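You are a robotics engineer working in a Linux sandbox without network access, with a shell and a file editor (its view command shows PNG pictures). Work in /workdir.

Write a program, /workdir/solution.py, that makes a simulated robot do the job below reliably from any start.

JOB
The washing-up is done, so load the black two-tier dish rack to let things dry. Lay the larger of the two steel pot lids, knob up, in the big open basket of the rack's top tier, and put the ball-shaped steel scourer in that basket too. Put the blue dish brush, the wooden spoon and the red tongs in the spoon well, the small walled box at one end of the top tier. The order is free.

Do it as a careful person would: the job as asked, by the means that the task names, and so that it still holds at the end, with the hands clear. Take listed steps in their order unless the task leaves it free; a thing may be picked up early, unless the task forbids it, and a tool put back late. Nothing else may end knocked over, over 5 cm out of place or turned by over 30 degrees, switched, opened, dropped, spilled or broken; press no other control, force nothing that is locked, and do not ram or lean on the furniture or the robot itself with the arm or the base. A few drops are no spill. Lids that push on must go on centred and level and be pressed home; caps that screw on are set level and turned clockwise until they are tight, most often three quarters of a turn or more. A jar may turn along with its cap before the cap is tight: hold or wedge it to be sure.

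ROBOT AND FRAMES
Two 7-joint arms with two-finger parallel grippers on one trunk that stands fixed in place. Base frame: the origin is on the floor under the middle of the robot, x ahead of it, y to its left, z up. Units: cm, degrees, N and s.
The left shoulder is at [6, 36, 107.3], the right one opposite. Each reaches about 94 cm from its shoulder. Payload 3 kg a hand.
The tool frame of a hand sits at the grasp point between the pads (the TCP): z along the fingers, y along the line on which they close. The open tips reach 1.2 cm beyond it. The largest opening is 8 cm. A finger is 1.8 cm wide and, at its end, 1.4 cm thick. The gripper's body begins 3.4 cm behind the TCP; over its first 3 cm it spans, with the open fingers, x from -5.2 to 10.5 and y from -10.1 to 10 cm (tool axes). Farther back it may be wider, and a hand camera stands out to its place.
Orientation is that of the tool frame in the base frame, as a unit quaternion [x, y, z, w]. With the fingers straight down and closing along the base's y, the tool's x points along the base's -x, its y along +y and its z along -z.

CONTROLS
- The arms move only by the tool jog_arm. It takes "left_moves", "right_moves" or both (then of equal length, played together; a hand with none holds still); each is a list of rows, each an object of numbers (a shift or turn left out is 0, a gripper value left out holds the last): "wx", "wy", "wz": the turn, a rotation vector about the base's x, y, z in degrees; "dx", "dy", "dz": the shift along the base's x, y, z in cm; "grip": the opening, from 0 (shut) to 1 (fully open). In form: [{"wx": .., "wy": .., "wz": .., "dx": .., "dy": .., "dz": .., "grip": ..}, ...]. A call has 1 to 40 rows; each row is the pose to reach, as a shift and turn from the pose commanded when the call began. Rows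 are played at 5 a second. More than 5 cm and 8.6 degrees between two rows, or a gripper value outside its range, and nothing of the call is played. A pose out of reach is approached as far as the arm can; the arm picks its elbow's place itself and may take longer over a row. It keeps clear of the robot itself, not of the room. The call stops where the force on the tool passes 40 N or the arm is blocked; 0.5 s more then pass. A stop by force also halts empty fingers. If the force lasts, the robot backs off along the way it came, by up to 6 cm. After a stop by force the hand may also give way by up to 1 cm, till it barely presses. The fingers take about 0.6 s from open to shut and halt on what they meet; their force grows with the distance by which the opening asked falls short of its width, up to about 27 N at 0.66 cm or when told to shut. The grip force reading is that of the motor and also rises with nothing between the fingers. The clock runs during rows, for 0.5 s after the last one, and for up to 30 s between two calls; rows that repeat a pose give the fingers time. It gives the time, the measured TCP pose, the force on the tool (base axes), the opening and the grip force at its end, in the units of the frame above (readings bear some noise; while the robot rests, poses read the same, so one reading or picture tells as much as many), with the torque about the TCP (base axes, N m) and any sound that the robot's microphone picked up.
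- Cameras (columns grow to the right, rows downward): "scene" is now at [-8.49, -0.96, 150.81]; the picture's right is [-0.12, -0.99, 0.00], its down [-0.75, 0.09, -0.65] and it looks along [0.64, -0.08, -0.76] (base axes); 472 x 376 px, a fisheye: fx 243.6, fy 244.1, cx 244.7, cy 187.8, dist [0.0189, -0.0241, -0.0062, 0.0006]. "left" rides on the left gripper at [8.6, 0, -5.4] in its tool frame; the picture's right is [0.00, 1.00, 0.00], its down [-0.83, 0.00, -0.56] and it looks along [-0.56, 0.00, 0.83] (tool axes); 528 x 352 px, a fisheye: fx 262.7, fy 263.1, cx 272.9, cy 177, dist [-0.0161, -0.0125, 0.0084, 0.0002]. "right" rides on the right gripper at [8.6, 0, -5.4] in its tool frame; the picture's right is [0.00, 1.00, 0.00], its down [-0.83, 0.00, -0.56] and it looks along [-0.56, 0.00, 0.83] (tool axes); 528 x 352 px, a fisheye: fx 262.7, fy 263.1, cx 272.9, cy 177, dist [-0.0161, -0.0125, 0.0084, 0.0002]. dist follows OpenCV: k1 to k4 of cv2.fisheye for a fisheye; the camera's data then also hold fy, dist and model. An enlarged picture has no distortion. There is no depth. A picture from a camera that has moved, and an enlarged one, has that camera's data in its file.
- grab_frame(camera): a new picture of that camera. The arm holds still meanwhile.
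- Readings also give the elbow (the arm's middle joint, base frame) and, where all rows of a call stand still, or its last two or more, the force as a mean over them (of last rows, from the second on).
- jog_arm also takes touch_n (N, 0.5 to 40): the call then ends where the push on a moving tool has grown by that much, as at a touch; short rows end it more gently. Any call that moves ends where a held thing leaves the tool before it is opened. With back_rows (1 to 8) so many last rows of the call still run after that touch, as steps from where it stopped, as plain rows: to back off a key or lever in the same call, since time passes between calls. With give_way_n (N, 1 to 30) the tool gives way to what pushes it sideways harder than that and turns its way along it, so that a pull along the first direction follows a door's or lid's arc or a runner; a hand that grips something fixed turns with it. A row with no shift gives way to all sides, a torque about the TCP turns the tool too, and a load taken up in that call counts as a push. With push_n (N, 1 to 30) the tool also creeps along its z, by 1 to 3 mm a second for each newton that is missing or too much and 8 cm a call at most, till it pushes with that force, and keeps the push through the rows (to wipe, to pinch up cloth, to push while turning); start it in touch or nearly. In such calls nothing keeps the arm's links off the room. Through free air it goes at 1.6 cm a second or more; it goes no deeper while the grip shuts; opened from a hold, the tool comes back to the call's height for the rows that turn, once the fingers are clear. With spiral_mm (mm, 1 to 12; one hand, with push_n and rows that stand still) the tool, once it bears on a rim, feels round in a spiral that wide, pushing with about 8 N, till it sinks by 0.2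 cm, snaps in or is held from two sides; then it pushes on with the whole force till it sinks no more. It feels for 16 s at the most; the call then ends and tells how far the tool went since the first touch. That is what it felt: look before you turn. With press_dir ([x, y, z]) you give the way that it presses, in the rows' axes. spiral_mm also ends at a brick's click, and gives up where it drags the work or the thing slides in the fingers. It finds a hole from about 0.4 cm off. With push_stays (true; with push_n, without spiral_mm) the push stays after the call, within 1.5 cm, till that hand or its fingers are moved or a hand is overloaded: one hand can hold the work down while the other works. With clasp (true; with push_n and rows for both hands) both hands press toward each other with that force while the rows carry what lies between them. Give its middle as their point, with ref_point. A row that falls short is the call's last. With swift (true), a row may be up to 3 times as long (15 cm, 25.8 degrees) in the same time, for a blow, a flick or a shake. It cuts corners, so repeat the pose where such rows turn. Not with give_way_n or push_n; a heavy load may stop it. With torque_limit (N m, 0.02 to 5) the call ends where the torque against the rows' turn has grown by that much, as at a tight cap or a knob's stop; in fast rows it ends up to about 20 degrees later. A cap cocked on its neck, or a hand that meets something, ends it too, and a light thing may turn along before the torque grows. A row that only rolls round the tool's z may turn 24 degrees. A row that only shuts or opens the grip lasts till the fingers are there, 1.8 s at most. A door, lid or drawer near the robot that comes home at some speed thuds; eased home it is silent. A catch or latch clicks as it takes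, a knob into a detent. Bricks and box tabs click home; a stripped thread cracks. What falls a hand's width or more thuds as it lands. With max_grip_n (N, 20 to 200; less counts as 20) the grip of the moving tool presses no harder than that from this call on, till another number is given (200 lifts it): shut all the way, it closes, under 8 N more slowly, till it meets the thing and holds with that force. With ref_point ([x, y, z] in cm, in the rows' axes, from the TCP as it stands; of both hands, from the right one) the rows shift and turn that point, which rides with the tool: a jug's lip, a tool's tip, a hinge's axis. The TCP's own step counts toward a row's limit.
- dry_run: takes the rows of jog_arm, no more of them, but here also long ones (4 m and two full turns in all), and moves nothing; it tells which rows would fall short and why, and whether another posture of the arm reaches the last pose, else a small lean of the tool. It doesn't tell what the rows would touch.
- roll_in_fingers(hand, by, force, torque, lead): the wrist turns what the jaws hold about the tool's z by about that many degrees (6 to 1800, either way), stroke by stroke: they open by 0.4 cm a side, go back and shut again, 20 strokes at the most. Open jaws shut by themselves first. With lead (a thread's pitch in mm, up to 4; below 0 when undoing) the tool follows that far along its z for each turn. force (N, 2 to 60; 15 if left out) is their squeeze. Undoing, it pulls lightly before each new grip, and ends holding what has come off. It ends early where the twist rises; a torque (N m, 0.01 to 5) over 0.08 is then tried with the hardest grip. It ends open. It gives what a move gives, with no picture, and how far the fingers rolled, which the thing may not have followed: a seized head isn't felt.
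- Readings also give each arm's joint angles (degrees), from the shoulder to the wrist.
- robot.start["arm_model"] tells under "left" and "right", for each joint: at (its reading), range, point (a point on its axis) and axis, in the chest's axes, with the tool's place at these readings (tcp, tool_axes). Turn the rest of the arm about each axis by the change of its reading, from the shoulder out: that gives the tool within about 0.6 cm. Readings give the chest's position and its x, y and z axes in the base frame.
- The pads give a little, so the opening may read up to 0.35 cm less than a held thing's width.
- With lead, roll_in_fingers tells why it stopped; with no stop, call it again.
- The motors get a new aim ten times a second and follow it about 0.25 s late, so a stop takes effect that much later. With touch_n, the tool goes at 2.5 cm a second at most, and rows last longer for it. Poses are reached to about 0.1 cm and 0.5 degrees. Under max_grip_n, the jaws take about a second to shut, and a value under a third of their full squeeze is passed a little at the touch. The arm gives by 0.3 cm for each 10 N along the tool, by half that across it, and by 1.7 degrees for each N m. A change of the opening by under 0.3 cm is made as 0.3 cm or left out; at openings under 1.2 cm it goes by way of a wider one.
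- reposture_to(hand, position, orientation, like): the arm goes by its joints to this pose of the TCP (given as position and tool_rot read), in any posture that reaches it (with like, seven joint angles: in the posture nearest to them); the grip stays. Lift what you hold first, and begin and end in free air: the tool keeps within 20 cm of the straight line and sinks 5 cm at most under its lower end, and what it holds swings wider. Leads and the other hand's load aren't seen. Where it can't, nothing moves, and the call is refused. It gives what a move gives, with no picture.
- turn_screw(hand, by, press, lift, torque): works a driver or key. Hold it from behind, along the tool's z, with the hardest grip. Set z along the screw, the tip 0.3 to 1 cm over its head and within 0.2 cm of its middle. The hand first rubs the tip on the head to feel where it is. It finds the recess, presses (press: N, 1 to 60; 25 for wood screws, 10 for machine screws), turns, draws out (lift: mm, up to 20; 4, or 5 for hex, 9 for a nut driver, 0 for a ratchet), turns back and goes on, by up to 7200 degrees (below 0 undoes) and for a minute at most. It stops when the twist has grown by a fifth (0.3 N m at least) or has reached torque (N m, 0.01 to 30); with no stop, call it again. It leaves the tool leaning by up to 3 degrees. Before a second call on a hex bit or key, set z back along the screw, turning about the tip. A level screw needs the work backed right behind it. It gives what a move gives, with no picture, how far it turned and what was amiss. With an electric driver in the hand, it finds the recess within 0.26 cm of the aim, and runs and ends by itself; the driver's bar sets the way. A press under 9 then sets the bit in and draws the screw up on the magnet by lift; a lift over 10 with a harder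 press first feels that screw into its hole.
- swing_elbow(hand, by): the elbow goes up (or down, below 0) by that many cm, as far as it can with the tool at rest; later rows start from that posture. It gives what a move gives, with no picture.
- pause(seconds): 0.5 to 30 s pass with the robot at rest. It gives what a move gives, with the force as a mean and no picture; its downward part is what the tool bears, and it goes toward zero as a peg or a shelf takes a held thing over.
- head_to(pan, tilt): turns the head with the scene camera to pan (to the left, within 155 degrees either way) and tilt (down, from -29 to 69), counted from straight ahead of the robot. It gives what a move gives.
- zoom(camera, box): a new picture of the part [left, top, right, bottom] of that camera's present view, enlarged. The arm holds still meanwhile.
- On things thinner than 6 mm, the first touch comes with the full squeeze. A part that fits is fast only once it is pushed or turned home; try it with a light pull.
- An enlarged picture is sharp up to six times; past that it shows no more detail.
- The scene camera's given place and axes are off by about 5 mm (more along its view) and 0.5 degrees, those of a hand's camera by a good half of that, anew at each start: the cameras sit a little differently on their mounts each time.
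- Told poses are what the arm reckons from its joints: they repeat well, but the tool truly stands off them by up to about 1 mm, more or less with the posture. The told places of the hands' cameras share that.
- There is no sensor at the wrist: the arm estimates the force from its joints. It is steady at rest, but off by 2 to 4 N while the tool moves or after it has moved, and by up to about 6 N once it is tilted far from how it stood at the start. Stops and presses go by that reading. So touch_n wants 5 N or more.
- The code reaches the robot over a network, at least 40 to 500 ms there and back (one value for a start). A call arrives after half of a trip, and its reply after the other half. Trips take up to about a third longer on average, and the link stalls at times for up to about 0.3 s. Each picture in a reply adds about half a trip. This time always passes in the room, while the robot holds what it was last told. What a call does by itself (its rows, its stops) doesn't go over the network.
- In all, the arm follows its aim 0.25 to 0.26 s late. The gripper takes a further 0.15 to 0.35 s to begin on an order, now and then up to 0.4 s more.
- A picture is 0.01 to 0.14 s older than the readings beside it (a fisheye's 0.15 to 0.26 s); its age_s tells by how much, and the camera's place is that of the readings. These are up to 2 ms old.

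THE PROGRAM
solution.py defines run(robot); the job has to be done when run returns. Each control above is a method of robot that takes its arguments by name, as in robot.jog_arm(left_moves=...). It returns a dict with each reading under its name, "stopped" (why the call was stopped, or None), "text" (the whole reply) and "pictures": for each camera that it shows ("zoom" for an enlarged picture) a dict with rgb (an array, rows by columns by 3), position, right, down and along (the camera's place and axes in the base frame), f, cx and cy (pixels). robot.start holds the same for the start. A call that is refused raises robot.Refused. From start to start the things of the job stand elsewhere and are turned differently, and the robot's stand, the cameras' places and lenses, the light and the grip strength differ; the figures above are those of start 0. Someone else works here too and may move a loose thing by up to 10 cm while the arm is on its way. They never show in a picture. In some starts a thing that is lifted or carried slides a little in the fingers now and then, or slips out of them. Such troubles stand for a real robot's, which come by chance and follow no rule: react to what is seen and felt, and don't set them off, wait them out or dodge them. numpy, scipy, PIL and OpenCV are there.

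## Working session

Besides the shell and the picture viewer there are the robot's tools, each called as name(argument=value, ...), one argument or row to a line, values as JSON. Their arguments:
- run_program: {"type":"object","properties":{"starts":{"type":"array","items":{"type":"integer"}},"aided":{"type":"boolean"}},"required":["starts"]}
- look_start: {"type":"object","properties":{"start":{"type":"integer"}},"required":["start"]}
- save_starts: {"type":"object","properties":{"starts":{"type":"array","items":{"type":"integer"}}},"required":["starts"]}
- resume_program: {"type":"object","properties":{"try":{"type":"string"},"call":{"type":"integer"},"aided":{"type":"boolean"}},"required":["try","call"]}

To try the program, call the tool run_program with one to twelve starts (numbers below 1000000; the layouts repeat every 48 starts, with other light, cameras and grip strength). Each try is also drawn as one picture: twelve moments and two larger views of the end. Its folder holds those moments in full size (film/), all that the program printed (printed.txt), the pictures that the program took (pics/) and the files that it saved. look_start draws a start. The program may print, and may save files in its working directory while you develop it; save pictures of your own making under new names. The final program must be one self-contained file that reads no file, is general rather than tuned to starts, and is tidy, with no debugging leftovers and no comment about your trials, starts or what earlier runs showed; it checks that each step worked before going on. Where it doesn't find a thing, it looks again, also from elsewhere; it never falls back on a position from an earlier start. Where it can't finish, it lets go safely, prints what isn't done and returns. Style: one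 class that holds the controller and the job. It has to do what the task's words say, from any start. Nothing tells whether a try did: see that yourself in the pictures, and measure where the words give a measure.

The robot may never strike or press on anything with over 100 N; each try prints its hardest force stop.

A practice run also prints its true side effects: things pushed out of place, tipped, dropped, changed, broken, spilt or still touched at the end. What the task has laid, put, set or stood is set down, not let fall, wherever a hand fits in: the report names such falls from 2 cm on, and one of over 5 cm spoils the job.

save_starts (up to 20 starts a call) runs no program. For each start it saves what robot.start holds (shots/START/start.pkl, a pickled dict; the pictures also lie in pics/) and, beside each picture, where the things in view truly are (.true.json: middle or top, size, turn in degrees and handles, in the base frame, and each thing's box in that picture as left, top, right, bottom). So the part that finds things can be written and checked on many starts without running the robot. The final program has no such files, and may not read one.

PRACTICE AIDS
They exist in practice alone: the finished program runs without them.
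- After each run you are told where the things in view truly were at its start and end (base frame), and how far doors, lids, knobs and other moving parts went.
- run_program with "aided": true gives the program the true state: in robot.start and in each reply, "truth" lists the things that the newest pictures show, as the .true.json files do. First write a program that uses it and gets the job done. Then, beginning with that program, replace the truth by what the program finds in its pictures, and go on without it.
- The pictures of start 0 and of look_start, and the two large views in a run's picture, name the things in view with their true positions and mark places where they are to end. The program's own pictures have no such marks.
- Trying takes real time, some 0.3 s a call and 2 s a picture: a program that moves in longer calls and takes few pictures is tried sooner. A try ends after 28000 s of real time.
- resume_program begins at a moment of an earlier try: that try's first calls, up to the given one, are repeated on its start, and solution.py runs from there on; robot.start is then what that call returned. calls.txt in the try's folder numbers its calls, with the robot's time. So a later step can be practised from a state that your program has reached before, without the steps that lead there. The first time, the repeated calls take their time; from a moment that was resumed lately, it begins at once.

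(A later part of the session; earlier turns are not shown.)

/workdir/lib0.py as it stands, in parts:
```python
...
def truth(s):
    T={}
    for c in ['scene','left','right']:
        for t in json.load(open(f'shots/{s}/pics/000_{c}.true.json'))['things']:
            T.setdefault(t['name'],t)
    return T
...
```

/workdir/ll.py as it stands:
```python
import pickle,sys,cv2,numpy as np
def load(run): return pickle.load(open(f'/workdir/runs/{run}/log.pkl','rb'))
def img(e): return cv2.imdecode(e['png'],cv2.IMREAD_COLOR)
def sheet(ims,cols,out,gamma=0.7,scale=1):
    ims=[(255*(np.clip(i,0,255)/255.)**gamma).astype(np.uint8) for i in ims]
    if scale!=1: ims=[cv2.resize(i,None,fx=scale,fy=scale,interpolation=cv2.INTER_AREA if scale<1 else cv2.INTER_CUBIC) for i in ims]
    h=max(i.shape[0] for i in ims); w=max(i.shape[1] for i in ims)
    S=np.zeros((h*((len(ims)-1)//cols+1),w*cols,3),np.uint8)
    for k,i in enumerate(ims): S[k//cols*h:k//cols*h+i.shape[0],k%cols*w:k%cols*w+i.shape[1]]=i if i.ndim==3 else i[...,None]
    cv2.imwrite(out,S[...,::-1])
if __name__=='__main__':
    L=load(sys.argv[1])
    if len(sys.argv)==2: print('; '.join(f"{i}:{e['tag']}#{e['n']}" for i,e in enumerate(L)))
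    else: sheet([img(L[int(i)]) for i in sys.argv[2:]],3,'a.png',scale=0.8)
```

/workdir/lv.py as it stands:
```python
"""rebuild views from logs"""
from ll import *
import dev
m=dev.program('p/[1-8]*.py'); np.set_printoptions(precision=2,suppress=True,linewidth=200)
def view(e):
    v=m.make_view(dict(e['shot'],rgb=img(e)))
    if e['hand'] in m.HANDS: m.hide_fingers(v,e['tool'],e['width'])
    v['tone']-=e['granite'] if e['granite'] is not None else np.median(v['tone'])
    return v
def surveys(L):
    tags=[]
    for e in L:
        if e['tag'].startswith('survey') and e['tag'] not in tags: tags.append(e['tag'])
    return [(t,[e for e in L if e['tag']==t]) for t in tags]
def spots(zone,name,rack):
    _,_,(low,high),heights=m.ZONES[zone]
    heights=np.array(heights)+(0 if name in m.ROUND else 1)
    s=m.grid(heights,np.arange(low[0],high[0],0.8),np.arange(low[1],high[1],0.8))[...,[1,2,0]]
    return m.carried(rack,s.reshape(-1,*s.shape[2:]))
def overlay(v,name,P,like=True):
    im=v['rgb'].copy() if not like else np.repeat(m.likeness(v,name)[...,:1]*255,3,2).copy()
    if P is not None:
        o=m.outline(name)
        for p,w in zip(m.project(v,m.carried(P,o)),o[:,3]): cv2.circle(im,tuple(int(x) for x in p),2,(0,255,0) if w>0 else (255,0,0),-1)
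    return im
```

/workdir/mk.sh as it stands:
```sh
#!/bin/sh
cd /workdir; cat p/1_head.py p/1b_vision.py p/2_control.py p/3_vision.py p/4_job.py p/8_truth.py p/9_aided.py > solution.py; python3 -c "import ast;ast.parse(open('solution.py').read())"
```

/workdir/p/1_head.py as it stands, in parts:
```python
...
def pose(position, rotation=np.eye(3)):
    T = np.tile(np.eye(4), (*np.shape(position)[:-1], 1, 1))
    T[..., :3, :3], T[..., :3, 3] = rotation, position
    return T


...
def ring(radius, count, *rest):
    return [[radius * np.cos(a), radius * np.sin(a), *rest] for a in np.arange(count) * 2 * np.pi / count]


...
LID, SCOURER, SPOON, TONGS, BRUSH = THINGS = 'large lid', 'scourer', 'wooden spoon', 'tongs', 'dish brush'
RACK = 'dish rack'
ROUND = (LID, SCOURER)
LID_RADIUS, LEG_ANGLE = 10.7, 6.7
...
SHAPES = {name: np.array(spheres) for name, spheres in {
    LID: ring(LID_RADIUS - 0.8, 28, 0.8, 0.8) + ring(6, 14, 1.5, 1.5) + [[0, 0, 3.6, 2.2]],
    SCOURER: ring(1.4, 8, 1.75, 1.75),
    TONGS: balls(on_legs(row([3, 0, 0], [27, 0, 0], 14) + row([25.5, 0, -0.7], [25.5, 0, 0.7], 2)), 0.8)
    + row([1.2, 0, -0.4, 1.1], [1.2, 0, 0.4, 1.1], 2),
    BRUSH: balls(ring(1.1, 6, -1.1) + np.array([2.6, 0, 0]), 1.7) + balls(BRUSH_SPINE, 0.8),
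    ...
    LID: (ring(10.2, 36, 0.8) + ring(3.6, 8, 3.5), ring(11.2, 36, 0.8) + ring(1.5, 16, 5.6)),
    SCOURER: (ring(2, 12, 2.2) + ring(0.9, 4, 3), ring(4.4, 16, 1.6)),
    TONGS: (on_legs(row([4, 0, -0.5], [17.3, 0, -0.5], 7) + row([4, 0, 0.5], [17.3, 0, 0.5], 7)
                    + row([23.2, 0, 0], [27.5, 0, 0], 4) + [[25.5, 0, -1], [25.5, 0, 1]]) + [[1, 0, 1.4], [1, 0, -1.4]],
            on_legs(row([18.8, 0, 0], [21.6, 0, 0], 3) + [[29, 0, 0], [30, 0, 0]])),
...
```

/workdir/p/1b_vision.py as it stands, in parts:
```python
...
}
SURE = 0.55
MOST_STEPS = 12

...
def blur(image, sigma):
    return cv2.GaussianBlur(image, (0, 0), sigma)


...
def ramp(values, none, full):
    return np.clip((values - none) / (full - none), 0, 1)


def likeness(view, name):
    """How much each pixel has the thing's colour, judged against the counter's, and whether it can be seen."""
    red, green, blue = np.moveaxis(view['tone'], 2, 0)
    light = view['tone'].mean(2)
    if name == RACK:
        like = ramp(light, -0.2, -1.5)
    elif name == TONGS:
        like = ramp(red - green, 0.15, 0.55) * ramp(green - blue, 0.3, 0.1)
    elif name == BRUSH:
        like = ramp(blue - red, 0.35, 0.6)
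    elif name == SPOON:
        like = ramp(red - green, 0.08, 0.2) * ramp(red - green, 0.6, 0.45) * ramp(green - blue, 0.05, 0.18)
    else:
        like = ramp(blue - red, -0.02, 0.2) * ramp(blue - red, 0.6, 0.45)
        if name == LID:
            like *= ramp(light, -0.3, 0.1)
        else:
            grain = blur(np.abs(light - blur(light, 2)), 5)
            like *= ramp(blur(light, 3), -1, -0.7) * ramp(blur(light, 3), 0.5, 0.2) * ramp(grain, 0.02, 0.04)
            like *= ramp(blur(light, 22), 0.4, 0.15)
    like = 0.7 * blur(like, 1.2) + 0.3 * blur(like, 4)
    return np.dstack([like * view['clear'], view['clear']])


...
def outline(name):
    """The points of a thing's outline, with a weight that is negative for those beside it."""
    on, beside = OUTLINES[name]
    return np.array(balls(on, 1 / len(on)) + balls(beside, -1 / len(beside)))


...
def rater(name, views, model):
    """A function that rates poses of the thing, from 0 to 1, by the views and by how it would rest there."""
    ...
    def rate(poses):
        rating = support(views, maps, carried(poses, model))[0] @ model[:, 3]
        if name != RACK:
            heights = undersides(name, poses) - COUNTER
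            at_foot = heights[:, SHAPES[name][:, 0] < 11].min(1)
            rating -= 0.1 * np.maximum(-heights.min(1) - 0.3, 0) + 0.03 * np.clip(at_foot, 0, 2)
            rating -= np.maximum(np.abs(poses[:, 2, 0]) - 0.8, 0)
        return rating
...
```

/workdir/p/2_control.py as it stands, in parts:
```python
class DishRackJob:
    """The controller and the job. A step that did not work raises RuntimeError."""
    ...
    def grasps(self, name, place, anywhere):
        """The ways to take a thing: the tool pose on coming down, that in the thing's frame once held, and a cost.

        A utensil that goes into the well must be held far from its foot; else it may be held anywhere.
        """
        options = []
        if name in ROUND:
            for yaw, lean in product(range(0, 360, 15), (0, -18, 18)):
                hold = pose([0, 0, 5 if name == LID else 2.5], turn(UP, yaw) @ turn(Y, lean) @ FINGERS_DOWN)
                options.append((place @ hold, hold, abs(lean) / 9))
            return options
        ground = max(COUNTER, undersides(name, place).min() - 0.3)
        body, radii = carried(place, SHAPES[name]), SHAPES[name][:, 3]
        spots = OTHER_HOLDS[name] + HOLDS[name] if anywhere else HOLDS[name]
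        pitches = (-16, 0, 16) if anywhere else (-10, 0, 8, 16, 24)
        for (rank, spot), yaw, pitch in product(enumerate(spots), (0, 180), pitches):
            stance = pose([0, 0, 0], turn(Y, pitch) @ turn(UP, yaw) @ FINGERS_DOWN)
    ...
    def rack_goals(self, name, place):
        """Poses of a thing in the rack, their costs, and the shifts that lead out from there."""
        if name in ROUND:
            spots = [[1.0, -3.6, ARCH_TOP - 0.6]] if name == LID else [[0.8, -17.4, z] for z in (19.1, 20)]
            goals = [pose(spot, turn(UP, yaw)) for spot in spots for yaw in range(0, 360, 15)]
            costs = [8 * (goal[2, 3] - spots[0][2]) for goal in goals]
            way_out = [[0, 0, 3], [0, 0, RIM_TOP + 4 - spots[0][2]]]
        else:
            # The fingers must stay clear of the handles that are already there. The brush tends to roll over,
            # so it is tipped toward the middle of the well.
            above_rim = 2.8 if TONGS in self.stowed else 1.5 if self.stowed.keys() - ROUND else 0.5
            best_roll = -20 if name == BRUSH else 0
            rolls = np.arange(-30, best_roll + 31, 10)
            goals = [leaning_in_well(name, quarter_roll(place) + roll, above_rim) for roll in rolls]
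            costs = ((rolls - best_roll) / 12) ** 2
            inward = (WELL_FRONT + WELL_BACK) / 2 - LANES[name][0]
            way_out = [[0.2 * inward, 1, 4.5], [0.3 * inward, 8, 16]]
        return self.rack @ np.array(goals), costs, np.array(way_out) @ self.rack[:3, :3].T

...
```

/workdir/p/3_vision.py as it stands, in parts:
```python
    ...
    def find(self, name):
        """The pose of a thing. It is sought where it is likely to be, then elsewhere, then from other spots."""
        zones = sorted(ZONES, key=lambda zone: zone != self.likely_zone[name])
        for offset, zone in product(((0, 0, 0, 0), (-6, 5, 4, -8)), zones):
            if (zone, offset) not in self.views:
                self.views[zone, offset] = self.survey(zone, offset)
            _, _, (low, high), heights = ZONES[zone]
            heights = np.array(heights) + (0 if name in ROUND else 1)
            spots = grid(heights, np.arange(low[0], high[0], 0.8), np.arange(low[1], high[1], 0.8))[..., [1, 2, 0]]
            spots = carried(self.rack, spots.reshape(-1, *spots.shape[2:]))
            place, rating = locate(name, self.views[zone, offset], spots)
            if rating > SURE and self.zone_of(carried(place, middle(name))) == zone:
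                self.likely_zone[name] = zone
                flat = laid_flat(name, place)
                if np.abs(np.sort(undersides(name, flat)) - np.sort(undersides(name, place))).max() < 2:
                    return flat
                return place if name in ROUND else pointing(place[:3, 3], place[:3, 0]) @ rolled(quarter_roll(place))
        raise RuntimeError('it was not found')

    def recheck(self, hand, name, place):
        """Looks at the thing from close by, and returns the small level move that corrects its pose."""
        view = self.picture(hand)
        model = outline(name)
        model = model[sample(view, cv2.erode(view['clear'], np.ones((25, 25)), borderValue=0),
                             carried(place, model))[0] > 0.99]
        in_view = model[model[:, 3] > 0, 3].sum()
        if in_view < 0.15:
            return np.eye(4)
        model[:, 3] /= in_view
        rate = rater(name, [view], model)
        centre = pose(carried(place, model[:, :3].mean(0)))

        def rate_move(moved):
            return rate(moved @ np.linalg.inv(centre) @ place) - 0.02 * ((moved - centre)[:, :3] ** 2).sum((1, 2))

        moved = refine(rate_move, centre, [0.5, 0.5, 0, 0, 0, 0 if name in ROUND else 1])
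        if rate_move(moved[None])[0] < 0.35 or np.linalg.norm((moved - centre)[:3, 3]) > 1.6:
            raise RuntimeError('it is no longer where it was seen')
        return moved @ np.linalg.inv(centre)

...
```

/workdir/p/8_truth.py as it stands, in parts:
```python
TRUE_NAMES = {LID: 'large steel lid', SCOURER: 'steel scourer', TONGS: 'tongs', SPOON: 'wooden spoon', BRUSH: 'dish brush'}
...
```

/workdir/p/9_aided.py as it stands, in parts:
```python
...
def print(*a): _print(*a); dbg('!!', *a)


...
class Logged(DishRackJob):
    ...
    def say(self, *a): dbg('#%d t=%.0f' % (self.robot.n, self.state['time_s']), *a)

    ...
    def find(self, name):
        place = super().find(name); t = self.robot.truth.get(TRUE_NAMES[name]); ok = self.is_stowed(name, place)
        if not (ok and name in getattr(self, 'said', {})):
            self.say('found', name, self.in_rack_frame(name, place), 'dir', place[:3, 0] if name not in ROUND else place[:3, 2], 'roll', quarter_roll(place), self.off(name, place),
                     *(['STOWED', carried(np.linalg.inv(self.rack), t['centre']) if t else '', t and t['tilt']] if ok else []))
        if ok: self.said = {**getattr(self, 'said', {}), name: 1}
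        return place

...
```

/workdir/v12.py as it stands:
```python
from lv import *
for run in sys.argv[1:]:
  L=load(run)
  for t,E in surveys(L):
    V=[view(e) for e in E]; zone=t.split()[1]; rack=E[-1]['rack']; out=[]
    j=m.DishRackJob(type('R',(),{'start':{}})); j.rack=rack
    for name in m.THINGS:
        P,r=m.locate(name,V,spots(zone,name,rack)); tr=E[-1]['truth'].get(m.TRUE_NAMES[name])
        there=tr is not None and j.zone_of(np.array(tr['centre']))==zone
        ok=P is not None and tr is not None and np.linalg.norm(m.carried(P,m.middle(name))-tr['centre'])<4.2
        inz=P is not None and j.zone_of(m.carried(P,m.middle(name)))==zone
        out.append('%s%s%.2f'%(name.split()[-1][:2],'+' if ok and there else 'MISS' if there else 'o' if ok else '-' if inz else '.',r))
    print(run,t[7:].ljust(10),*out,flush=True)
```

View /workdir/a.png

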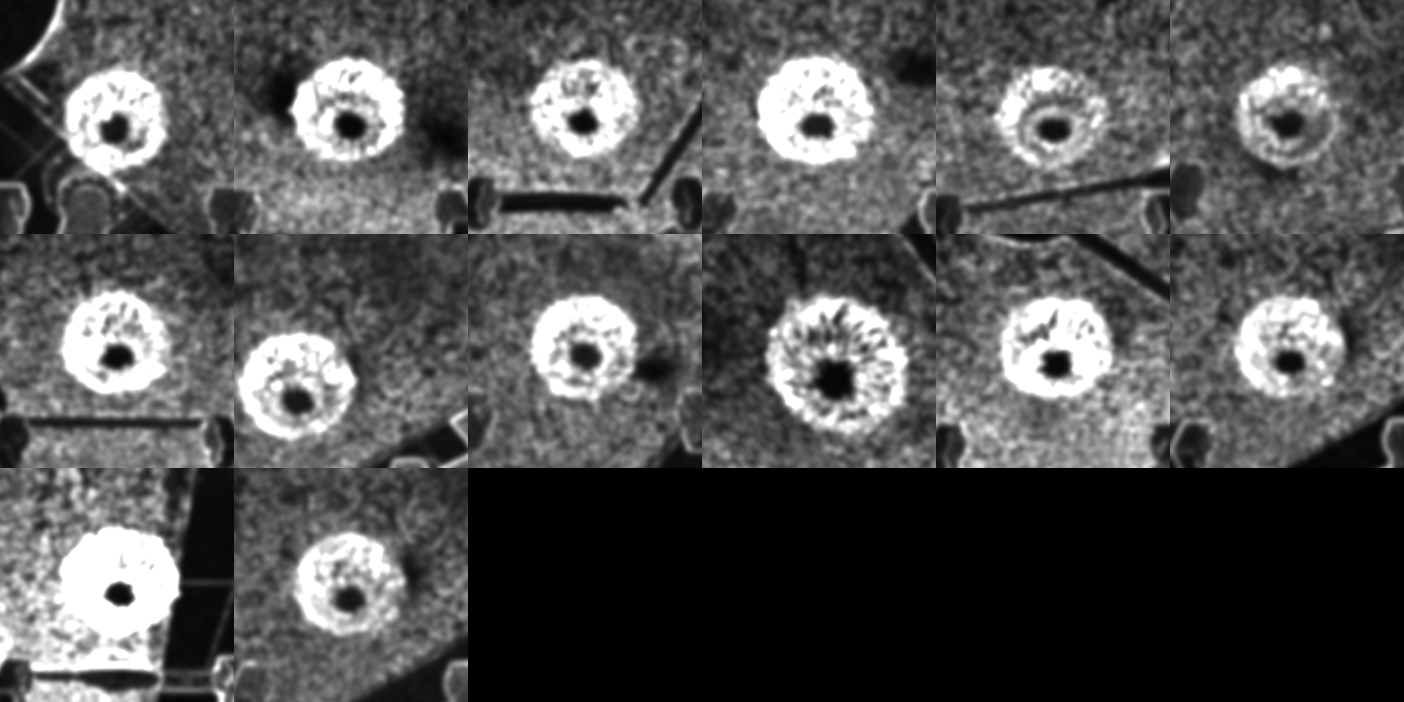

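```bash
cd /workdir && python3 - <<'EOF'
f='/workdir/p/1_head.py'; s=open(f).read()
s=s.replace("RACK = 'dish rack'\n","RACK, WIRES = 'dish rack', 'scourer from close by'\n")
s=s.replace("""    SCOURER: (ring(2, 12, 2.2) + ring(0.9, 4, 3), ring(4.4, 16, 1.6)),
""","""    SCOURER: (ring(2, 12, 2.2) + ring(0.9, 4, 3), ring(4.4, 16, 1.6)),
    WIRES: (ring(1.7, 12, 3.3) + ring(3.1, 20, 2.2), ring(4.3, 20, 1.7) + ring(0.3, 8, 3.2)),
""")
open(f,'w').write(s)
f='/workdir/p/1b_vision.py'; s=open(f).read()
old=s[s.index("    else:\n        like = ramp(blue - red, -0.02, 0.2)"):s.index("    like = 0.7 * blur(like, 1.2)")]
new='''    elif name == WIRES:
        sharp = np.log(view['rgb'].mean(2) + 6)
        grain = blur(np.abs(sharp - blur(sharp, 1.2)), 3)
        like = ramp(grain / np.percentile(grain, 98), 0.35, 0.8)
    else:
        like = ramp(blue - red, -0.02, 0.2) * ramp(blue - red, 0.6, 0.45)
        if name == LID:
            like *= ramp(light, -0.3, 0.1)
        else:
            like *= ramp(blur(light, 3), -1.1, -0.8) * ramp(blur(light, 3), 0.8, 0.5) * tangle(light)
'''
s=s.replace(old,new)
s=s.replace('''def likeness(view, name):''','''def tangle(light):
    """How far the fine pattern round each pixel runs in all directions alike, unlike an edge."""
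    down, across = np.gradient(light - blur(light, 2.5))
    a, b, c = blur(down ** 2, 4), blur(down * across, 4), blur(across ** 2, 4)
    return ramp(np.hypot(a - c, 2 * b) / (a + c + 1e-4), 0.7, 0.4) * ramp(np.sqrt(a + c), 0.015, 0.03)


def likeness(view, name):''')
s=s.replace("""        if name != RACK:
            heights""","""        if name in SHAPES:
            heights""")
s=s.replace("0.03 * np.clip(at_foot, 0, 2)","0.03 * np.clip(at_foot, 0, 2) * (at_foot < 14)")
open(f,'w').write(s)
f='/workdir/p/3_vision.py'; s=open(f).read()
s=s.replace("""        model = outline(name)
        model = model[sample""","""        look = WIRES if name == SCOURER else name
        model = outline(look)
        model = model[sample""")
s=s.replace("rate = rater(name, [view], model)","rate = rater(look, [view], model)")
open(f,'w').write(s)
f='/workdir/p/2_control.py'; s=open(f).read()
s=s.replace("5 if name == LID else 2.5]","5 if name == LID else 2.1]").replace("for z in (19.1, 20)]","for z in (19.5, 20.3)]")
open(f,'w').write(s)
EOF
cat > v17.py <<'EOF'
from lv import *
for run in sys.argv[1:]:
  for e in load(run):
    if e and e['tag']=='hover scourer' and 'steel scourer' in e['fresh']:
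        e.setdefault('granite',None)
        v=view(e); c=np.array(e['truth']['steel scourer']['centre']); out=[]
        j=m.DishRackJob(type('R',(),{'start':{}})); j.picture=lambda h:v
        for off in ([0,0],[1,0],[0,-1.2],[3,0],[6,2]):
            P=m.pose([c[0]+off[0],c[1]+off[1],86])
            try: out.append(((j.recheck('left',m.SCOURER,P)@P)[:2,3]-c[:2]).round(1))
            except RuntimeError: out.append('gone')
        print(run,*out,'%.2f'%m.rater(m.WIRES,[v],m.outline(m.WIRES))(m.pose([c[0],c[1],86])[None])[0])
EOF
python3 v17.py 014_start0 014_start2 012_start1 012_start2 012_start3 012_start4
sed -i 's/    for name in m.THINGS:/    for name in [n for n in m.THINGS if os.environ.get("N","") in n]:/; s/^from lv import \*/from lv import *\nimport os/' v12.py; N=scourer python3 v12.py 014_start0 014_start2 | paste - - - -
```

```text
014_start0 [-0.4 -0.4] [-0.4 -0.4] [-0.4 -0.4] gone gone 0.76
014_start2 [-0.   0.2] [-0.   0.2] [-0.   0.1] gone gone 0.80
014_start2 [-0.2 -0. ] [-0.2 -0. ] [-0.2 -0.1] gone gone 0.74
014_start2 [0.3 0. ] [0.3 0. ] [ 0.2 -0.4] gone gone 0.68
012_start1 [0.2 0.3] [0.2 0.3] [-0.1  0. ] gone gone 0.60
012_start1 [-0.1 -0.2] [-0.1 -0.2] [-0.1 -0.2] gone gone 0.64
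012_start2 [ 0.2 -0.1] [ 0.2 -0.1] [ 0.2 -0.1] gone gone 0.78
012_start2 gone gone gone gone gone 0.14
012_start2 [ 0.1 -0.2] [ 0.1 -0.2] [ 0.1 -0.2] gone gone 0.76
012_start3 [ 1.5 -0.4] [ 1.5 -0.4] gone [ 1.5 -0.4] gone 0.11
012_start3 [ 0.2 -0. ] [ 0.3 -0.1] [ 0.2 -0.1] gone gone 0.72
012_start3 [-0.2  0.1] [-0.2  0.1] [-0.2  0.1] gone gone 0.68
012_start4 [-0.2  0.2] [-0.2  0.2] [-0.2  0.2] gone gone 0.76
012_start4 [-0.2  0.4] [-0.2  0.4] [-0.2  0.3] gone gone 0.64
014_start0 rack 3     sc.0.30	014_start0 left 14    sc+0.86	014_start0 rack 39    sc-0.39	014_start0 left 48    sc+0.86
014_start0 rack 77    sc+0.82	014_start0 left 87    sc-0.44	014_start0 rack 116   sc+0.84	014_start0 left 125   sc-0.41
014_start0 right 135  sc-0.31	014_start0 rack 144   sc+0.76	014_start0 left 152   sc-0.50	014_start0 right 161  sc-0.37
014_start0 rack 188   sc+0.84	014_start0 left 197   sc-0.40	014_start0 rack 224   sc+0.85	014_start2 rack 3     sc-0.34
014_start2 left 14    sc+0.80	014_start2 rack 39    sc-0.41	014_start2 left 48    sc+0.79	014_start2 left 70    sc+0.79
014_start2 left 98    sc+0.77	014_start2 rack 124   sc+0.84	014_start2 left 134   sc-0.35	014_start2 rack 164   sc+0.82
014_start2 right 173  sc-0.35	014_start2 rack 198   sc+0.84	014_start2 left 208   sc-0.35	014_start2 rack 236   sc+0.84
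```

```bash
cd /workdir && python3 - <<'EOF'
f='/workdir/p/1b_vision.py'; s=open(f).read()
s=s.replace("SURE = 0.55\n","SURE = {LID: 0.45, SCOURER: 0.6, SPOON: 0.48, TONGS: 0.45, BRUSH: 0.55}\n")
open(f,'w').write(s)
f='/workdir/p/3_vision.py'; s=open(f).read()
s=s.replace("rating > SURE and","rating > SURE[name] and")
open(f,'w').write(s)
f='/workdir/p/9_aided.py'; s=open(f).read()
s=s.replace("""        place = super().find(name); t =""","""        try: place = super().find(name)
        except RuntimeError: self.say('NOT FOUND', name, self.robot.truth.get(TRUE_NAMES[name], {}).get('centre')); raise
        t =""")
open(f,'w').write(s)
EOF
./mk.sh
```

```text
(no output)
```

run_program(
  starts=[1,7,12,19,23,36],
  aided=true,
)

```text
start 1: the program ran to its end; ended at 383 s after 223 calls; force stops 0; side effects: none; picture: runs/016_start1/film.png
truly, at the start (base frame, cm): large steel lid middle [65.5, 13.1, 88.9], turned 0.0 degrees; dish rack top basket top [64.3, -36.5, 103.6], turned 180.0 degrees; steel scourer middle [63.8, 31.1, 87.7], turned -159.0 degrees; dish brush middle [81.0, 26.0, 88.0], turned -88.0 degrees; dish rack spoon well top [58.9, -14.8, 103.6], turned 180.0 degrees; wooden spoon middle [65.0, 40.0, 86.8], turned 180.0 degrees; tongs middle [66.6, -58.9, 87.5], turned -170.0 degrees
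truly, at the end (base frame, cm): large steel lid middle [64.4, -32.8, 111.1], turned -34.0 degrees; dish rack top basket top [64.3, -36.5, 103.6], turned 180.0 degrees; steel scourer middle [64.4, -46.7, 105.3], turned 127.0 degrees; dish brush middle [65.0, -11.0, 112.9], turned -107.0 degrees; dish rack spoon well top [58.9, -14.8, 103.6], turned 180.0 degrees; wooden spoon middle [55.7, -9.7, 112.8], turned -91.0 degrees; tongs middle [58.0, -10.3, 113.7], turned 88.0 degrees; dish rack middle [62.5, -29.5, 99.7], turned 180.0 degrees
truly, parts that move: kettle lid turns from 0 (shut) to 82 (open) degrees: -0 at the start, -0 to -0 on the way, -0 at the end; kitchen scale tare button slides from 0 (shut) to 2 (open) mm: -0 at the start, -0 to -0 on the way, -0 at the end; kettle switch turns from 0 (shut) to 14 (open) degrees: 0 at the start, 0 to 0 on the way, 0 at the end; top drawer slides from 0 (shut) to 515 (open) mm: -0 at the start, -0 to -0 on the way, -0 at the end; right low cupboard door turns from 0 (shut) to 108 (open) degrees: 0 at the start, 0 to 0 on the way, 0 at the end
The rack is loaded.

start 7: the program ran to its end; ended at 602 s after 375 calls; force stops 0; side effects: none; picture: runs/016_start7/film.png
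truly, at the start (base frame, cm): large steel lid middle [65.6, 12.1, 88.9], turned 93.0 degrees; dish rack top basket top [69.4, -31.5, 103.6], turned -180.0 degrees; steel scourer middle [67.0, 34.3, 87.7], turned -37.0 degrees; dish brush middle [86.0, 31.0, 88.0], turned -88.0 degrees; dish rack spoon well top [64.0, -9.8, 103.6], turned -180.0 degrees; wooden spoon middle [70.0, 45.0, 86.8], turned 180.0 degrees; tongs middle [78.6, -58.5, 87.5], turned 3.0 degrees
truly, at the end (base frame, cm): large steel lid middle [69.7, -28.3, 111.1], turned 63.0 degrees; dish rack top basket top [69.4, -31.4, 103.6], turned 179.0 degrees; steel scourer middle [69.5, -42.4, 105.7], turned -108.0 degrees; dish brush middle [70.3, -4.0, 113.1], turned -129.0 degrees; dish rack spoon well top [64.4, -9.6, 103.6], turned 179.0 degrees; wooden spoon middle [57.2, -4.6, 112.7], turned -70.0 degrees; tongs middle [58.6, -6.9, 112.5], turned 123.0 degrees
truly, parts that move: kettle lid turns from 0 (shut) to 82 (open) degrees: -0 at the start, -0 to -0 on the way, -0 at the end; kettle switch turns from 0 (shut) to 14 (open) degrees: 0 at the start, 0 to 0 on the way, 0 at the end; kitchen scale tare button slides from 0 (shut) to 2 (open) mm: -0 at the start, -0 to -0 on the way, -0 at the end; top drawer slides from 0 (shut) to 515 (open) mm: -0 at the start, -0 to -0 on the way, -0 at the end; right low cupboard door turns from 0 (shut) to 108 (open) degrees: 0 at the start, 0 to 0 on the way, 0 at the end
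dish brush: the left hand met something on its way
dish brush: the right hand met something on its way
dish brush: the right hand met something on its way
dish brush: the right hand met something on its way
The rack is loaded.

start 12: the program ran to its end; ended at 563 s after 297 calls; force stops 0; side effects: none; picture: runs/016_start12/film.png
truly, at the start (base frame, cm): large steel lid middle [62.3, 11.7, 88.9], turned -73.0 degrees; dish rack top basket top [64.3, -36.5, 103.6], turned 180.0 degrees; steel scourer middle [61.5, 31.4, 87.7], turned 154.0 degrees; dish brush middle [84.4, 29.0, 88.0], turned 91.0 degrees; dish rack spoon well top [58.9, -14.8, 103.6], turned 180.0 degrees; wooden spoon middle [65.0, 40.0, 86.8], turned 180.0 degrees; tongs middle [65.5, -63.5, 87.5], turned 180.0 degrees; dish rack middle [62.5, -29.5, 99.7], turned 180.0 degrees
truly, at the end (base frame, cm): large steel lid middle [65.1, -32.5, 111.1], turned -106.0 degrees; dish rack top basket top [64.9, -36.2, 103.6], turned 178.0 degrees; steel scourer middle [64.7, -46.4, 105.3], turned 89.0 degrees; dish brush middle [64.8, -10.6, 112.0], turned -99.0 degrees; wooden spoon middle [56.2, -9.1, 112.8], turned -89.0 degrees; tongs middle [58.4, -9.5, 113.8], turned 89.0 degrees; dish rack middle [63.3, -29.1, 99.7], turned 178.0 degrees
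truly, parts that move: kettle lid turns from 0 (shut) to 82 (open) degrees: -0 at the start, -0 to -0 on the way, -0 at the end; kitchen scale tare button slides from 0 (shut) to 2 (open) mm: -0 at the start, -0 to -0 on the way, -0 at the end; kettle switch turns from 0 (shut) to 14 (open) degrees: 0 at the start, 0 to 0 on the way, 0 at the end; top drawer slides from 0 (shut) to 515 (open) mm: -0 at the start, -0 to -0 on the way, -0 at the end; right low cupboard door turns from 0 (shut) to 108 (open) degrees: 0 at the start, 0 to 0 on the way, 0 at the end
scourer: it is not in the fingers (opening 0.0 cm)
dish brush: the left hand met something on its way
The rack is loaded.

start 19: the program ran to its end; ended at 399 s after 242 calls; force stops 0; side effects: none; picture: runs/016_start19/film.png
truly, at the start (base frame, cm): large steel lid middle [59.3, 16.6, 88.9], turned 79.0 degrees; dish rack top basket top [64.4, -31.5, 103.6], turned -180.0 degrees; steel scourer middle [58.7, 35.9, 87.7], turned 30.0 degrees; dish brush middle [81.0, 31.0, 88.0], turned -88.0 degrees; dish rack spoon well top [59.0, -9.8, 103.6], turned -180.0 degrees; wooden spoon middle [65.0, 45.0, 86.8], turned 180.0 degrees; tongs middle [64.1, -55.9, 87.5], turned 173.0 degrees
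truly, at the end (base frame, cm): large steel lid middle [64.3, -27.9, 111.1], turned 49.0 degrees; dish rack top basket top [64.3, -31.5, 103.6], turned 180.0 degrees; steel scourer middle [64.3, -41.6, 105.3], turned -52.0 degrees; dish brush middle [63.5, -6.5, 112.2], turned -99.0 degrees; dish rack spoon well top [58.9, -9.8, 103.6], turned 180.0 degrees; wooden spoon middle [55.2, -4.7, 112.8], turned -88.0 degrees; tongs middle [57.8, -4.7, 113.1], turned 88.0 degrees
truly, parts that move: kettle lid turns from 0 (shut) to 82 (open) degrees: -0 at the start, -0 to -0 on the way, -0 at the end; kitchen scale tare button slides from 0 (shut) to 2 (open) mm: -0 at the start, -0 to -0 on the way, -0 at the end; kettle switch turns from 0 (shut) to 14 (open) degrees: 0 at the start, 0 to 0 on the way, 0 at the end; top drawer slides from 0 (shut) to 515 (open) mm: -0 at the start, -0 to -0 on the way, -0 at the end; right low cupboard door turns from 0 (shut) to 108 (open) degrees: 0 at the start, 0 to 0 on the way, 0 at the end
The rack is loaded.

start 23: the program ran to its end; ended at 374 s after 219 calls; force stops 0; side effects: none; picture: runs/016_start23/film.png
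truly, at the start (base frame, cm): large steel lid middle [59.1, 16.8, 88.9], turned -178.0 degrees; dish rack top basket top [64.3, -31.5, 103.6], turned 180.0 degrees; steel scourer middle [58.3, 36.2, 87.7], turned -148.0 degrees; dish brush middle [81.0, 31.0, 88.0], turned -88.0 degrees; dish rack spoon well top [58.9, -9.8, 103.6], turned 180.0 degrees; wooden spoon middle [65.0, 45.0, 86.8], turned 180.0 degrees; tongs middle [63.0, -53.4, 87.5], turned -177.0 degrees; dish rack middle [62.5, -24.5, 99.7], turned 180.0 degrees
truly, at the end (base frame, cm): large steel lid middle [64.0, -28.2, 111.1], turned 152.0 degrees; dish rack top basket top [63.9, -31.6, 103.6], turned 180.0 degrees; steel scourer middle [63.8, -42.1, 105.7], turned 135.0 degrees; dish brush middle [63.1, -6.0, 112.4], turned -96.0 degrees; wooden spoon middle [54.9, -4.7, 112.8], turned -90.0 degrees; tongs middle [57.2, -5.2, 113.7], turned 89.0 degrees
truly, parts that move: kettle lid turns from 0 (shut) to 82 (open) degrees: -0 at the start, -0 to -0 on the way, -0 at the end; kitchen scale tare button slides from 0 (shut) to 2 (open) mm: -0 at the start, -0 to -0 on the way, -0 at the end; kettle switch turns from 0 (shut) to 14 (open) degrees: 0 at the start, 0 to 0 on the way, 0 at the end; top drawer slides from 0 (shut) to 515 (open) mm: -0 at the start, -0 to -0 on the way, -0 at the end; right low cupboard door turns from 0 (shut) to 108 (open) degrees: 0 at the start, 0 to 0 on the way, 0 at the end
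The rack is loaded.

start 36: the program ran to its end; ended at 402 s after 224 calls; force stops 0; side effects: none; picture: runs/016_start36/film.png
truly, at the start (base frame, cm): large steel lid middle [62.9, 14.3, 88.9], turned 93.0 degrees; dish rack top basket top [64.4, -31.5, 103.6], turned -180.0 degrees; steel scourer middle [65.0, 33.9, 87.7], turned 26.0 degrees; dish brush middle [81.0, 31.0, 88.0], turned -88.0 degrees; dish rack spoon well top [59.0, -9.8, 103.6], turned -180.0 degrees; wooden spoon middle [65.0, 45.0, 86.8], turned 180.0 degrees; tongs middle [65.1, -53.8, 87.5], turned 8.0 degrees; dish rack middle [62.5, -24.4, 99.7], turned -180.0 degrees
truly, at the end (base frame, cm): large steel lid middle [62.5, -28.1, 110.9], turned 63.0 degrees; dish rack top basket top [64.0, -31.6, 103.6], turned 180.0 degrees; steel scourer middle [64.0, -41.6, 105.3], turned -52.0 degrees; dish brush middle [63.5, -6.8, 111.7], turned -109.0 degrees; dish rack spoon well top [58.8, -9.8, 103.5], turned 180.0 degrees; wooden spoon middle [54.6, -4.7, 112.8], turned -89.0 degrees; tongs middle [57.1, -4.9, 113.7], turned 89.0 degrees
truly, parts that move: kettle lid turns from 0 (shut) to 82 (open) degrees: -0 at the start, -0 to -0 on the way, -0 at the end; kitchen scale tare button slides from 0 (shut) to 2 (open) mm: -0 at the start, -0 to -0 on the way, -0 at the end; kettle switch turns from 0 (shut) to 14 (open) degrees: 0 at the start, 0 to 0 on the way, 0 at the end; top drawer slides from 0 (shut) to 515 (open) mm: -0 at the start, -0 to -0 on the way, -0 at the end; right low cupboard door turns from 0 (shut) to 108 (open) degrees: 0 at the start, 0 to 0 on the way, 0 at the end
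The rack is loaded.
```

```bash
cd /workdir && for s in 1 7 12; do echo == $s; cut -c1-190 runs/016_start$s/debug.txt | grep -v "large lid\|hover.*err \[ *-*0\.[0-3]* *-*0\.[0-3]* "; done
```

```text
== 1
#12 t=13 rack [ 63.8 -29.9  -0.7] true [ 63.6 -29.9] 180.0
   plan right direct m 1.0 cost 1.4 hold [0. 0. 5.] z [ 0.  0. -1.] put [ 64.7 -33.5 112.6] 0s
   #36 jog_ t=55 [64.66, -33.59, 113.47] w4.03 touch
#57 t=81 found scourer [-0.4 60.9  0. ] dir [0. 0. 1.] roll 0 err [ 0.1 -0.   0. ]
   plan left relay m 1.0 cost 0.5 hold [0.  0.  2.1] z [ 0.  0. -1.] put [63.   9.2 88.1] 7s
   #70 jog_ t=115 [62.99, 9.21, 88.18] w4.0 touch
   #75 jog_ t=125 [63.02, 9.23, 124.48] w8.01  heard: thud
#84 t=135 found scourer [-0.9 38.8  0. ] dir [0. 0. 1.] roll 0 err [-0.2 -0.4  0. ]
   plan right direct m 1.0 cost 7.2 hold [0.  0.  2.1] z [ 0.  0. -1.] put [ 64.1 -47.2 107.6] 1s
   #98 jog_ t=168 [64.14, -47.14, 108.12] w3.56 touch
#111 t=184 found scourer [  0.9 -17.3  18.1] dir [0. 0. 1.] roll 0 err [-0.1 -0.5  0.6] STOWED [  1.  -16.8  19.3] 0
#120 t=195 found wooden spoon [ 0.4 69.7  0.6] dir [ 1. -0.  0.] roll 0 err [-0. -0.  0.]
   plan left direct m 1.0 cost 5.2 hold [21.   0.   0.7] z [ 0.  0. -1.] put [ 55.6  -5.2 118.3] 0s
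   held w 1.12 foot moved [ 0.2 -0.   0.2] err [-0.  -0.1 -0.1] err [-0.   0.1  0. ]
#149 t=251 found wooden spoon [-8.1 20.3 26.7] dir [-0.   0.7  0.7] roll 0 err [-0.1  0.   0.4] STOWED [-8.3 20.  26.8] 39
#157 t=259 found tongs [  3.7 -27.4   1.5] dir [-1.  -0.2  0. ] roll 180 err [0.  0.1 0. ]
   plan right direct m 1.0 cost 16.6 hold [22.7 -2.9 -1. ] z [ 0.3  0.4 -0.9] put [ 56.6  -6.  121.9] 0s
   held w 0.49 foot moved [ 0.6  0.1 -0.4] err [-0.3 -0.1  0.1] err [-0.3  0.3  0.7]
   #172 jog_ t=292 [56.58, -5.92, 121.64] w0.49 touch
#185 t=310 found tongs [-4.2 19.8 27. ] dir [-0.   0.7  0.7] roll 0 err [ 0.2  0.4 -0.2] STOWED [-5.8 19.7 27.8] 43
#195 t=325 found dish brush [16.3 56.3  1.9] dir [-0.   1.  -0.1] roll 0 err [-0.2  0.  -0. ]
   plan left direct m 1.0 cost 4.9 hold [18.9  0.1  0.7] z [ 0.2  0.1 -1. ] put [ 62.5  -8.4 119.1] 0s
   held w 2.42 foot moved [0. 0. 0.] err [-0.   0.1  0.2] err [-0.   0.1  0.2]
   #210 jog_ t=359 [62.24, -7.95, 120.95] w2.42 touch
#222 t=377 rack [ 63.5 -30.8  -1.2] true [ 63.6 -29.9] 180.0
#222 t=377 found dish brush [ 1.2 20.3 27.4] dir [0.2 0.9 0.3] roll 0 err [ 0.3  0.5 -0.2] STOWED [ 1.  19.9 26.9] 43
!! The rack is loaded.
== 7
#11 t=11 rack [ 68.6 -24.9   0.1] true [ 68.7 -24.9] -180.0
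   plan right direct m 1.0 cost 3.2 hold [0. 0. 5.] z [ 0.2 -0.2 -1. ] put [ 69.7 -28.5 112.6] 0s
   #36 jog_ t=56 [69.58, -28.55, 113.53] w4.06 touch
#58 t=83 found scourer [-1.7 58.9  0. ] dir [0. 0. 1.] roll 0 err [ 0.  -0.4  0. ]
   plan left relay m 1.0 cost 0.5 hold [0.  0.  2.1] z [ 0.  0. -1.] put [67.7 14.1 88.1] 6s
   hover [-0.2 -0.1  0. ] err [-0.2 -0.5  0. ]
   #70 jog_ t=111 [67.72, 14.12, 88.14] w4.03 touch
   #75 jog_ t=121 [67.63, 14.0, 124.55] w7.99  heard: thud
#84 t=130 found scourer [-1.2 38.4  0. ] dir [0. 0. 1.] roll 0 err [-0.2 -0.8  0. ]
   plan right direct m 1.0 cost 7.0 hold [0.  0.  2.1] z [ 0.  0. -1.] put [ 69.3 -42.3 107.6] 0s
   hover [0.1 1.4 0. ] err [-0.1  0.6  0. ]
#111 t=178 rack [ 68.3 -24.9  -0.6] true [ 68.5 -24.9] 180.0
#111 t=178 found scourer [  0.6 -17.9  18.5] dir [0. 0. 1.] roll 0 err [-0.6 -0.2  0.8] STOWED [  1.2 -17.7  19.5] 4
#120 t=190 found wooden spoon [ 0.8 69.5  0.6] dir [ 1. -0.  0.] roll 0 err [-0.1 -0.5  0. ]
   plan left direct m 1.0 cost 5.1 hold [21.   0.   0.7] z [ 0.  0. -1.] put [ 60.1  -0.4 118.3] 0s
   held w 1.12 foot moved [ 0.4 -0.  -0.3] err [-0.  -0.1 -0.1] err [-0.   0.2  0.2]
#149 t=243 found wooden spoon [-8.3 19.8 26.6] dir [-0.   0.8  0.6] roll 0 err [-0.1 -0.5 -0. ] STOWED [-8.3 20.2 26.8] 39
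#157 t=250 found tongs [ 10.5 -35.1   1.5] dir [1. 0. 0.] roll -180 err [ 0.3 -0.2  0. ]
   plan right relay m 1.0 cost 12.6 hold [11.7  1.6 -0.9] z [ 0.3  0.3 -0.9] put [ 63.4 -67.5  88.4] 3s
   #171 jog_ t=295 [63.42, -67.47, 88.16] w0.36 touch
#185 t=314 found tongs [ -2.  -41.    1.5] dir [ 1. -0.  0.] roll 0 err [ 0.1 -0.2  0.4]
   plan right direct m 1.0 cost 1.9 hold [18.3 -2.4 -0.1] z [-0.1  0.  -1. ] put [ 66.4  -2.7 117.4] 0s
   held w 0.4 foot moved [-0.8  0.1  0.6] err [ 0.1 -0.3  0.2] err [0.1 0.4 0.5]
   #198 jog_ t=343 [66.32, -2.59, 117.29] w0.4 touch
#210 t=359 found tongs [-4.4 19.7 26.6] dir [0.1 0.8 0.6] roll 0 err [-0.1 -0.1  0.1] STOWED [-5.9 20.2 27. ] 38
#220 t=372 found dish brush [16.9 56.1  1.9] dir [-0.1  1.  -0.1] roll 0 err [-0.3 -0.2 -0. ]
   plan left direct m 1.0 cost 5.1 hold [18.9  0.1  0.7] z [ 0.2  0.1 -1. ] put [ 67.1  -3.5 119.1] 0s
   hover [-0.4 -0.2  0. ] err [ 2.9  3.8 -0. ]
   #228 jog_ t=385 [84.9, 36.98, 89.35] w4.98 touch
   #229 jog_ t=386 [84.86, 37.0, 89.25] w5.02 touch
!! dish brush: the left hand met something on its way
#242 t=403 found dish brush [11.7 50.2  1.9] dir [-0.1  1.  -0.1] roll 0 err [-0.2 -0.4 -0. ]
   plan left direct m 1.0 cost 4.3 hold [19.   0.1  0.8] z [ 0.2 -0.1 -1. ] put [ 67.1  -3.5 119.3] 0s
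   hover [-0.1 -0.2  0. ] err [-0.3 -0.5 -0. ]
   held w 2.44 foot moved [ 0.8 -0.   0.1] err [-0.  -0.3 -0.3] err [-0.   0.3  0.3]
   #257 jog_ t=434 [66.97, -3.02, 120.27] w2.44 touch
#269 t=450 found dish brush [ 0.6 18.7 26.3] dir [-0.1  0.7  0.7] roll 180 err [-0.5 -0.2  0.9]
   plan right direct m 1.0 cost 3.4 hold [18.9 -0.   0.2] z [-0.2  0.5 -0.9] put [ 67.6  -4.4 119.8] 0s
   held w 2.24 foot moved [0. 0. 0.] err [-0.6 -0.2  1.1] err [-0.6 -0.2  1.1]
   #282 jog_ t=473 [66.76, 2.09, 133.42] w2.24 touch
   #283 jog_ t=474 [66.78, 2.05, 133.41] w2.24 touch
   #287 jog_ t=482 [67.73, -2.0, 121.72] w2.24 touch
   #288 jog_ t=484 [67.69, -2.0, 121.67] w2.24 touch
!! dish brush: the right hand met something on its way
#302 t=499 rack [ 68.6 -24.8  -1.3] true [ 68.8 -24.7] 179.0
#302 t=499 found dish brush [ 0.4 19.2 26.1] dir [-0.2  0.7  0.7] roll -90 err [-0.2  0.   0.4]
   plan right direct m 1.0 cost 3.6 hold [20.4  0.2  0. ] z [-0.1  0.4 -0.9] put [ 68.1  -2.7 120.9] 0s
   hover [0.4 0.4 0. ] err [0.2 0.4 0.4]
   #309 jog_ t=510 [68.48, 0.06, 119.7] w5.02 touch
   #310 jog_ t=511 [68.45, 0.08, 119.68] w5.02 touch
!! dish brush: the right hand met something on its way
#322 t=523 found dish brush [ 0.5 19.5 25.8] dir [-0.1  0.7  0.7] roll -90 err [ 0.3  0.5 -0.1]
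   plan right direct m 1.0 cost 4.7 hold [18.9  0.2  0. ] z [-0.2  0.3 -0.9] put [ 68.2  -3.6 119.6] 0s
   hover [ 0.3 -0.8  0. ] err [ 0.6 -0.3 -0.1]
   #329 jog_ t=532 [68.11, -1.75, 120.92] w5.02  right hand out of reach, approached as far as the arm can: row 2 (row 2: the arm is stretched; short by 1.2 cm and 0.0 degrees)
   #330 jog_ t=535 [68.92, -1.63, 116.75] w4.98 touch
   #331 jog_ t=536 [68.9, -1.61, 116.74] w4.98 touch
!! dish brush: the right hand met something on its way
#344 t=550 found dish brush [ 0.5 19.5 26.1] dir [-0.1  0.7  0.7] roll -90 err [0.2 0.6 0.2]
   plan right direct m 1.0 cost 4.1 hold [20.4  0.2  0. ] z [-0.2  0.3 -0.9] put [ 68.1  -2.7 120.9] 0s
   hover [ 0.4 -0.2  0. ] err [0.6 0.4 0.2]
   #351 jog_ t=560 [66.43, -0.69, 122.91] w4.98  right hand out of reach, approached as far as the arm can: row 2 (row 2: the arm is stretched; short by 1.0 cm and 0.0 degrees)
   held w 1.55 foot moved [ 3.9 -0.   2.3] err [-0.2  0.2  0.6] err [-0.3 -2.1 -3.2]
#373 t=595 found dish brush [ 2.1 21.2 26.8] dir [-0.4 -0.7 -0.5] roll 0 err [-4.5 -8.3 -8.3] STOWED [ 1.2 20.9 27.1] 81
!! The rack is loaded.
== 12
#12 t=16 rack [ 63.5 -29.5  -0.5] true [ 63.6 -29.9] 180.0
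   plan right direct m 1.0 cost 1.3 hold [0. 0. 5.] z [ 0.  0. -1.] put [ 64.5 -33.2 112.6] 0s
   #38 jog_ t=66 [64.47, -33.14, 113.24] w4.02 touch
#61 t=103 found scourer [-2.4 60.9  0. ] dir [0. 0. 1.] roll 0 err [ 0.2 -0.   0. ]
   plan left relay m 1.0 cost 0.6 hold [0.  0.  2.1] z [ 0.  0. -1.] put [62.9  9.4 88.1] 6s
!! scourer: it is not in the fingers (opening 0.0 cm)
#81 t=142 found scourer [-7.5 55.9  0. ] dir [0. 0. 1.] roll 0 err [-0.2  0.1  0. ]
   plan right direct m 1.0 cost 7.6 hold [0.  0.  2.1] z [ 0.  0. -1.] put [ 64.1 -47.  107.6] 1s
#108 t=198 found scourer [  0.8 -17.3  18. ] dir [0. 0. 1.] roll 0 err [-0.3 -0.   0.5] STOWED [  1.2 -17.3  19.3] 0
#117 t=211 found wooden spoon [ 0.8 69.3  0.6] dir [1. 0. 0.] roll 0 err [ 0.1 -0.1  0. ]
   plan left direct m 1.0 cost 5.4 hold [21.   0.   0.7] z [ 0.  0. -1.] put [ 55.3  -4.9 118.3] 0s
   held w 1.08 foot moved [ 0.3  0.  -0.7] err [-0.1 -0.1 -0. ] err [-0.1  0.2  0.2]
#146 t=273 found wooden spoon [-8.2 19.8 26.9] dir [0.  0.8 0.6] roll 180 err [0.1 0.1 0.1] STOWED [-8.3 19.7 26.8] 39
#155 t=283 found tongs [  3.1 -32.3   1.5] dir [-1.  0.  0.] roll 180 err [-0.   0.1  0. ]
   plan right direct m 1.0 cost 8.9 hold [18.3 -2.4 -0.7] z [-0.   0.3 -0.9] put [ 56.8  -7.9 118. ] 0s
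   held w 0.36 foot moved [0.3 0.  0. ] err [-0.  -0.1 -0.1] err [-0.   0.1  0.1]
   #170 jog_ t=320 [56.71, -7.75, 117.58] w0.36 touch
#184 t=340 found tongs [-4.1 19.3 26.7] dir [0.  0.8 0.6] roll 0 err [0.  0.2 0.2] STOWED [-5.6 19.6 26.9] 37
#194 t=355 found dish brush [20.5 58.3  1.9] dir [ 0.  -1.  -0.1] roll 0 err [-0.2 -0.3 -0. ]
   plan left relay m 1.0 cost 5.3 hold [8.1 0.  0.6] z [ 0.  -0.2 -1. ] put [71.1 29.6 89. ] 4s
   #201 jog_ t=373 [84.41, 33.07, 90.51] w4.98 touch
   #202 jog_ t=374 [84.5, 33.08, 90.1] w4.98 touch
!! dish brush: the left hand met something on its way
#214 t=392 found dish brush [20.5 58.3  1.9] dir [ 0.  -1.  -0.1] roll 0 err [-0.2 -0.2 -0. ]
   plan left relay m 1.0 cost 6.9 hold [8.1 0.  0.6] z [ 0.2 -0.2 -1. ] put [68. 31. 89.] 4s
   hover [-0.3 -0.1  0. ] err [-0.4 -0.3 -0. ]
   #226 jog_ t=423 [68.01, 30.95, 88.94] w1.64 touch
#238 t=442 found dish brush [ 4.3 56.   1.9] dir [-0.  -1.  -0.1] roll 0 err [ 0.1 -0.2 -0. ]
   plan left direct m 1.0 cost 5.2 hold [17.5  0.   0.1] z [ 0.   0.2 -1. ] put [ 62.5  -8.6 117.7] 0s
   held w 2.4 foot moved [0. 0. 0.] err [-0.   0.2  0.2] err [-0.   0.2  0.2]
   #254 jog_ t=481 [62.26, -8.02, 119.56] w2.4 touch
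#267 t=502 found dish brush [ 0.9 18.8 26.1] dir [-0.1  0.7  0.7] roll -90 err [0.1 0.5 0.5]
   plan right direct m 1.0 cost 5.2 hold [20.4  0.2  0. ] z [-0.2  0.3 -0.9] put [ 62.6  -7.5 120.9] 0s
   held w 2.1 foot moved [0. 0. 0.] err [-0.7 -0.2  0.8] err [-0.7 -0.2  0.8]
   #282 jog_ t=537 [62.21, -6.79, 123.49] w2.1 touch
#295 t=555 rack [ 64.4 -29.2  -2.8] true [ 64.5 -29.5] 178.0
#295 t=555 found dish brush [ 0.1 20.  26.4] dir [-0.1  0.6  0.8] roll 0 err [-0.1  0.6  0.9] STOWED [-0.5 18.6 26. ] 130
!! The rack is loaded.
```

```bash
cd /workdir && python3 - <<'EOF'
from ll import *
sheet([cv2.resize(img(load('016_start%d'%s)[-1])[120:400,100:528],None,fx=1.2,fy=1.2) for s in (1,7,12,19,23,36)],3,'a.png',scale=1,gamma=0.6)
EOF
```

```text
(no output)
```

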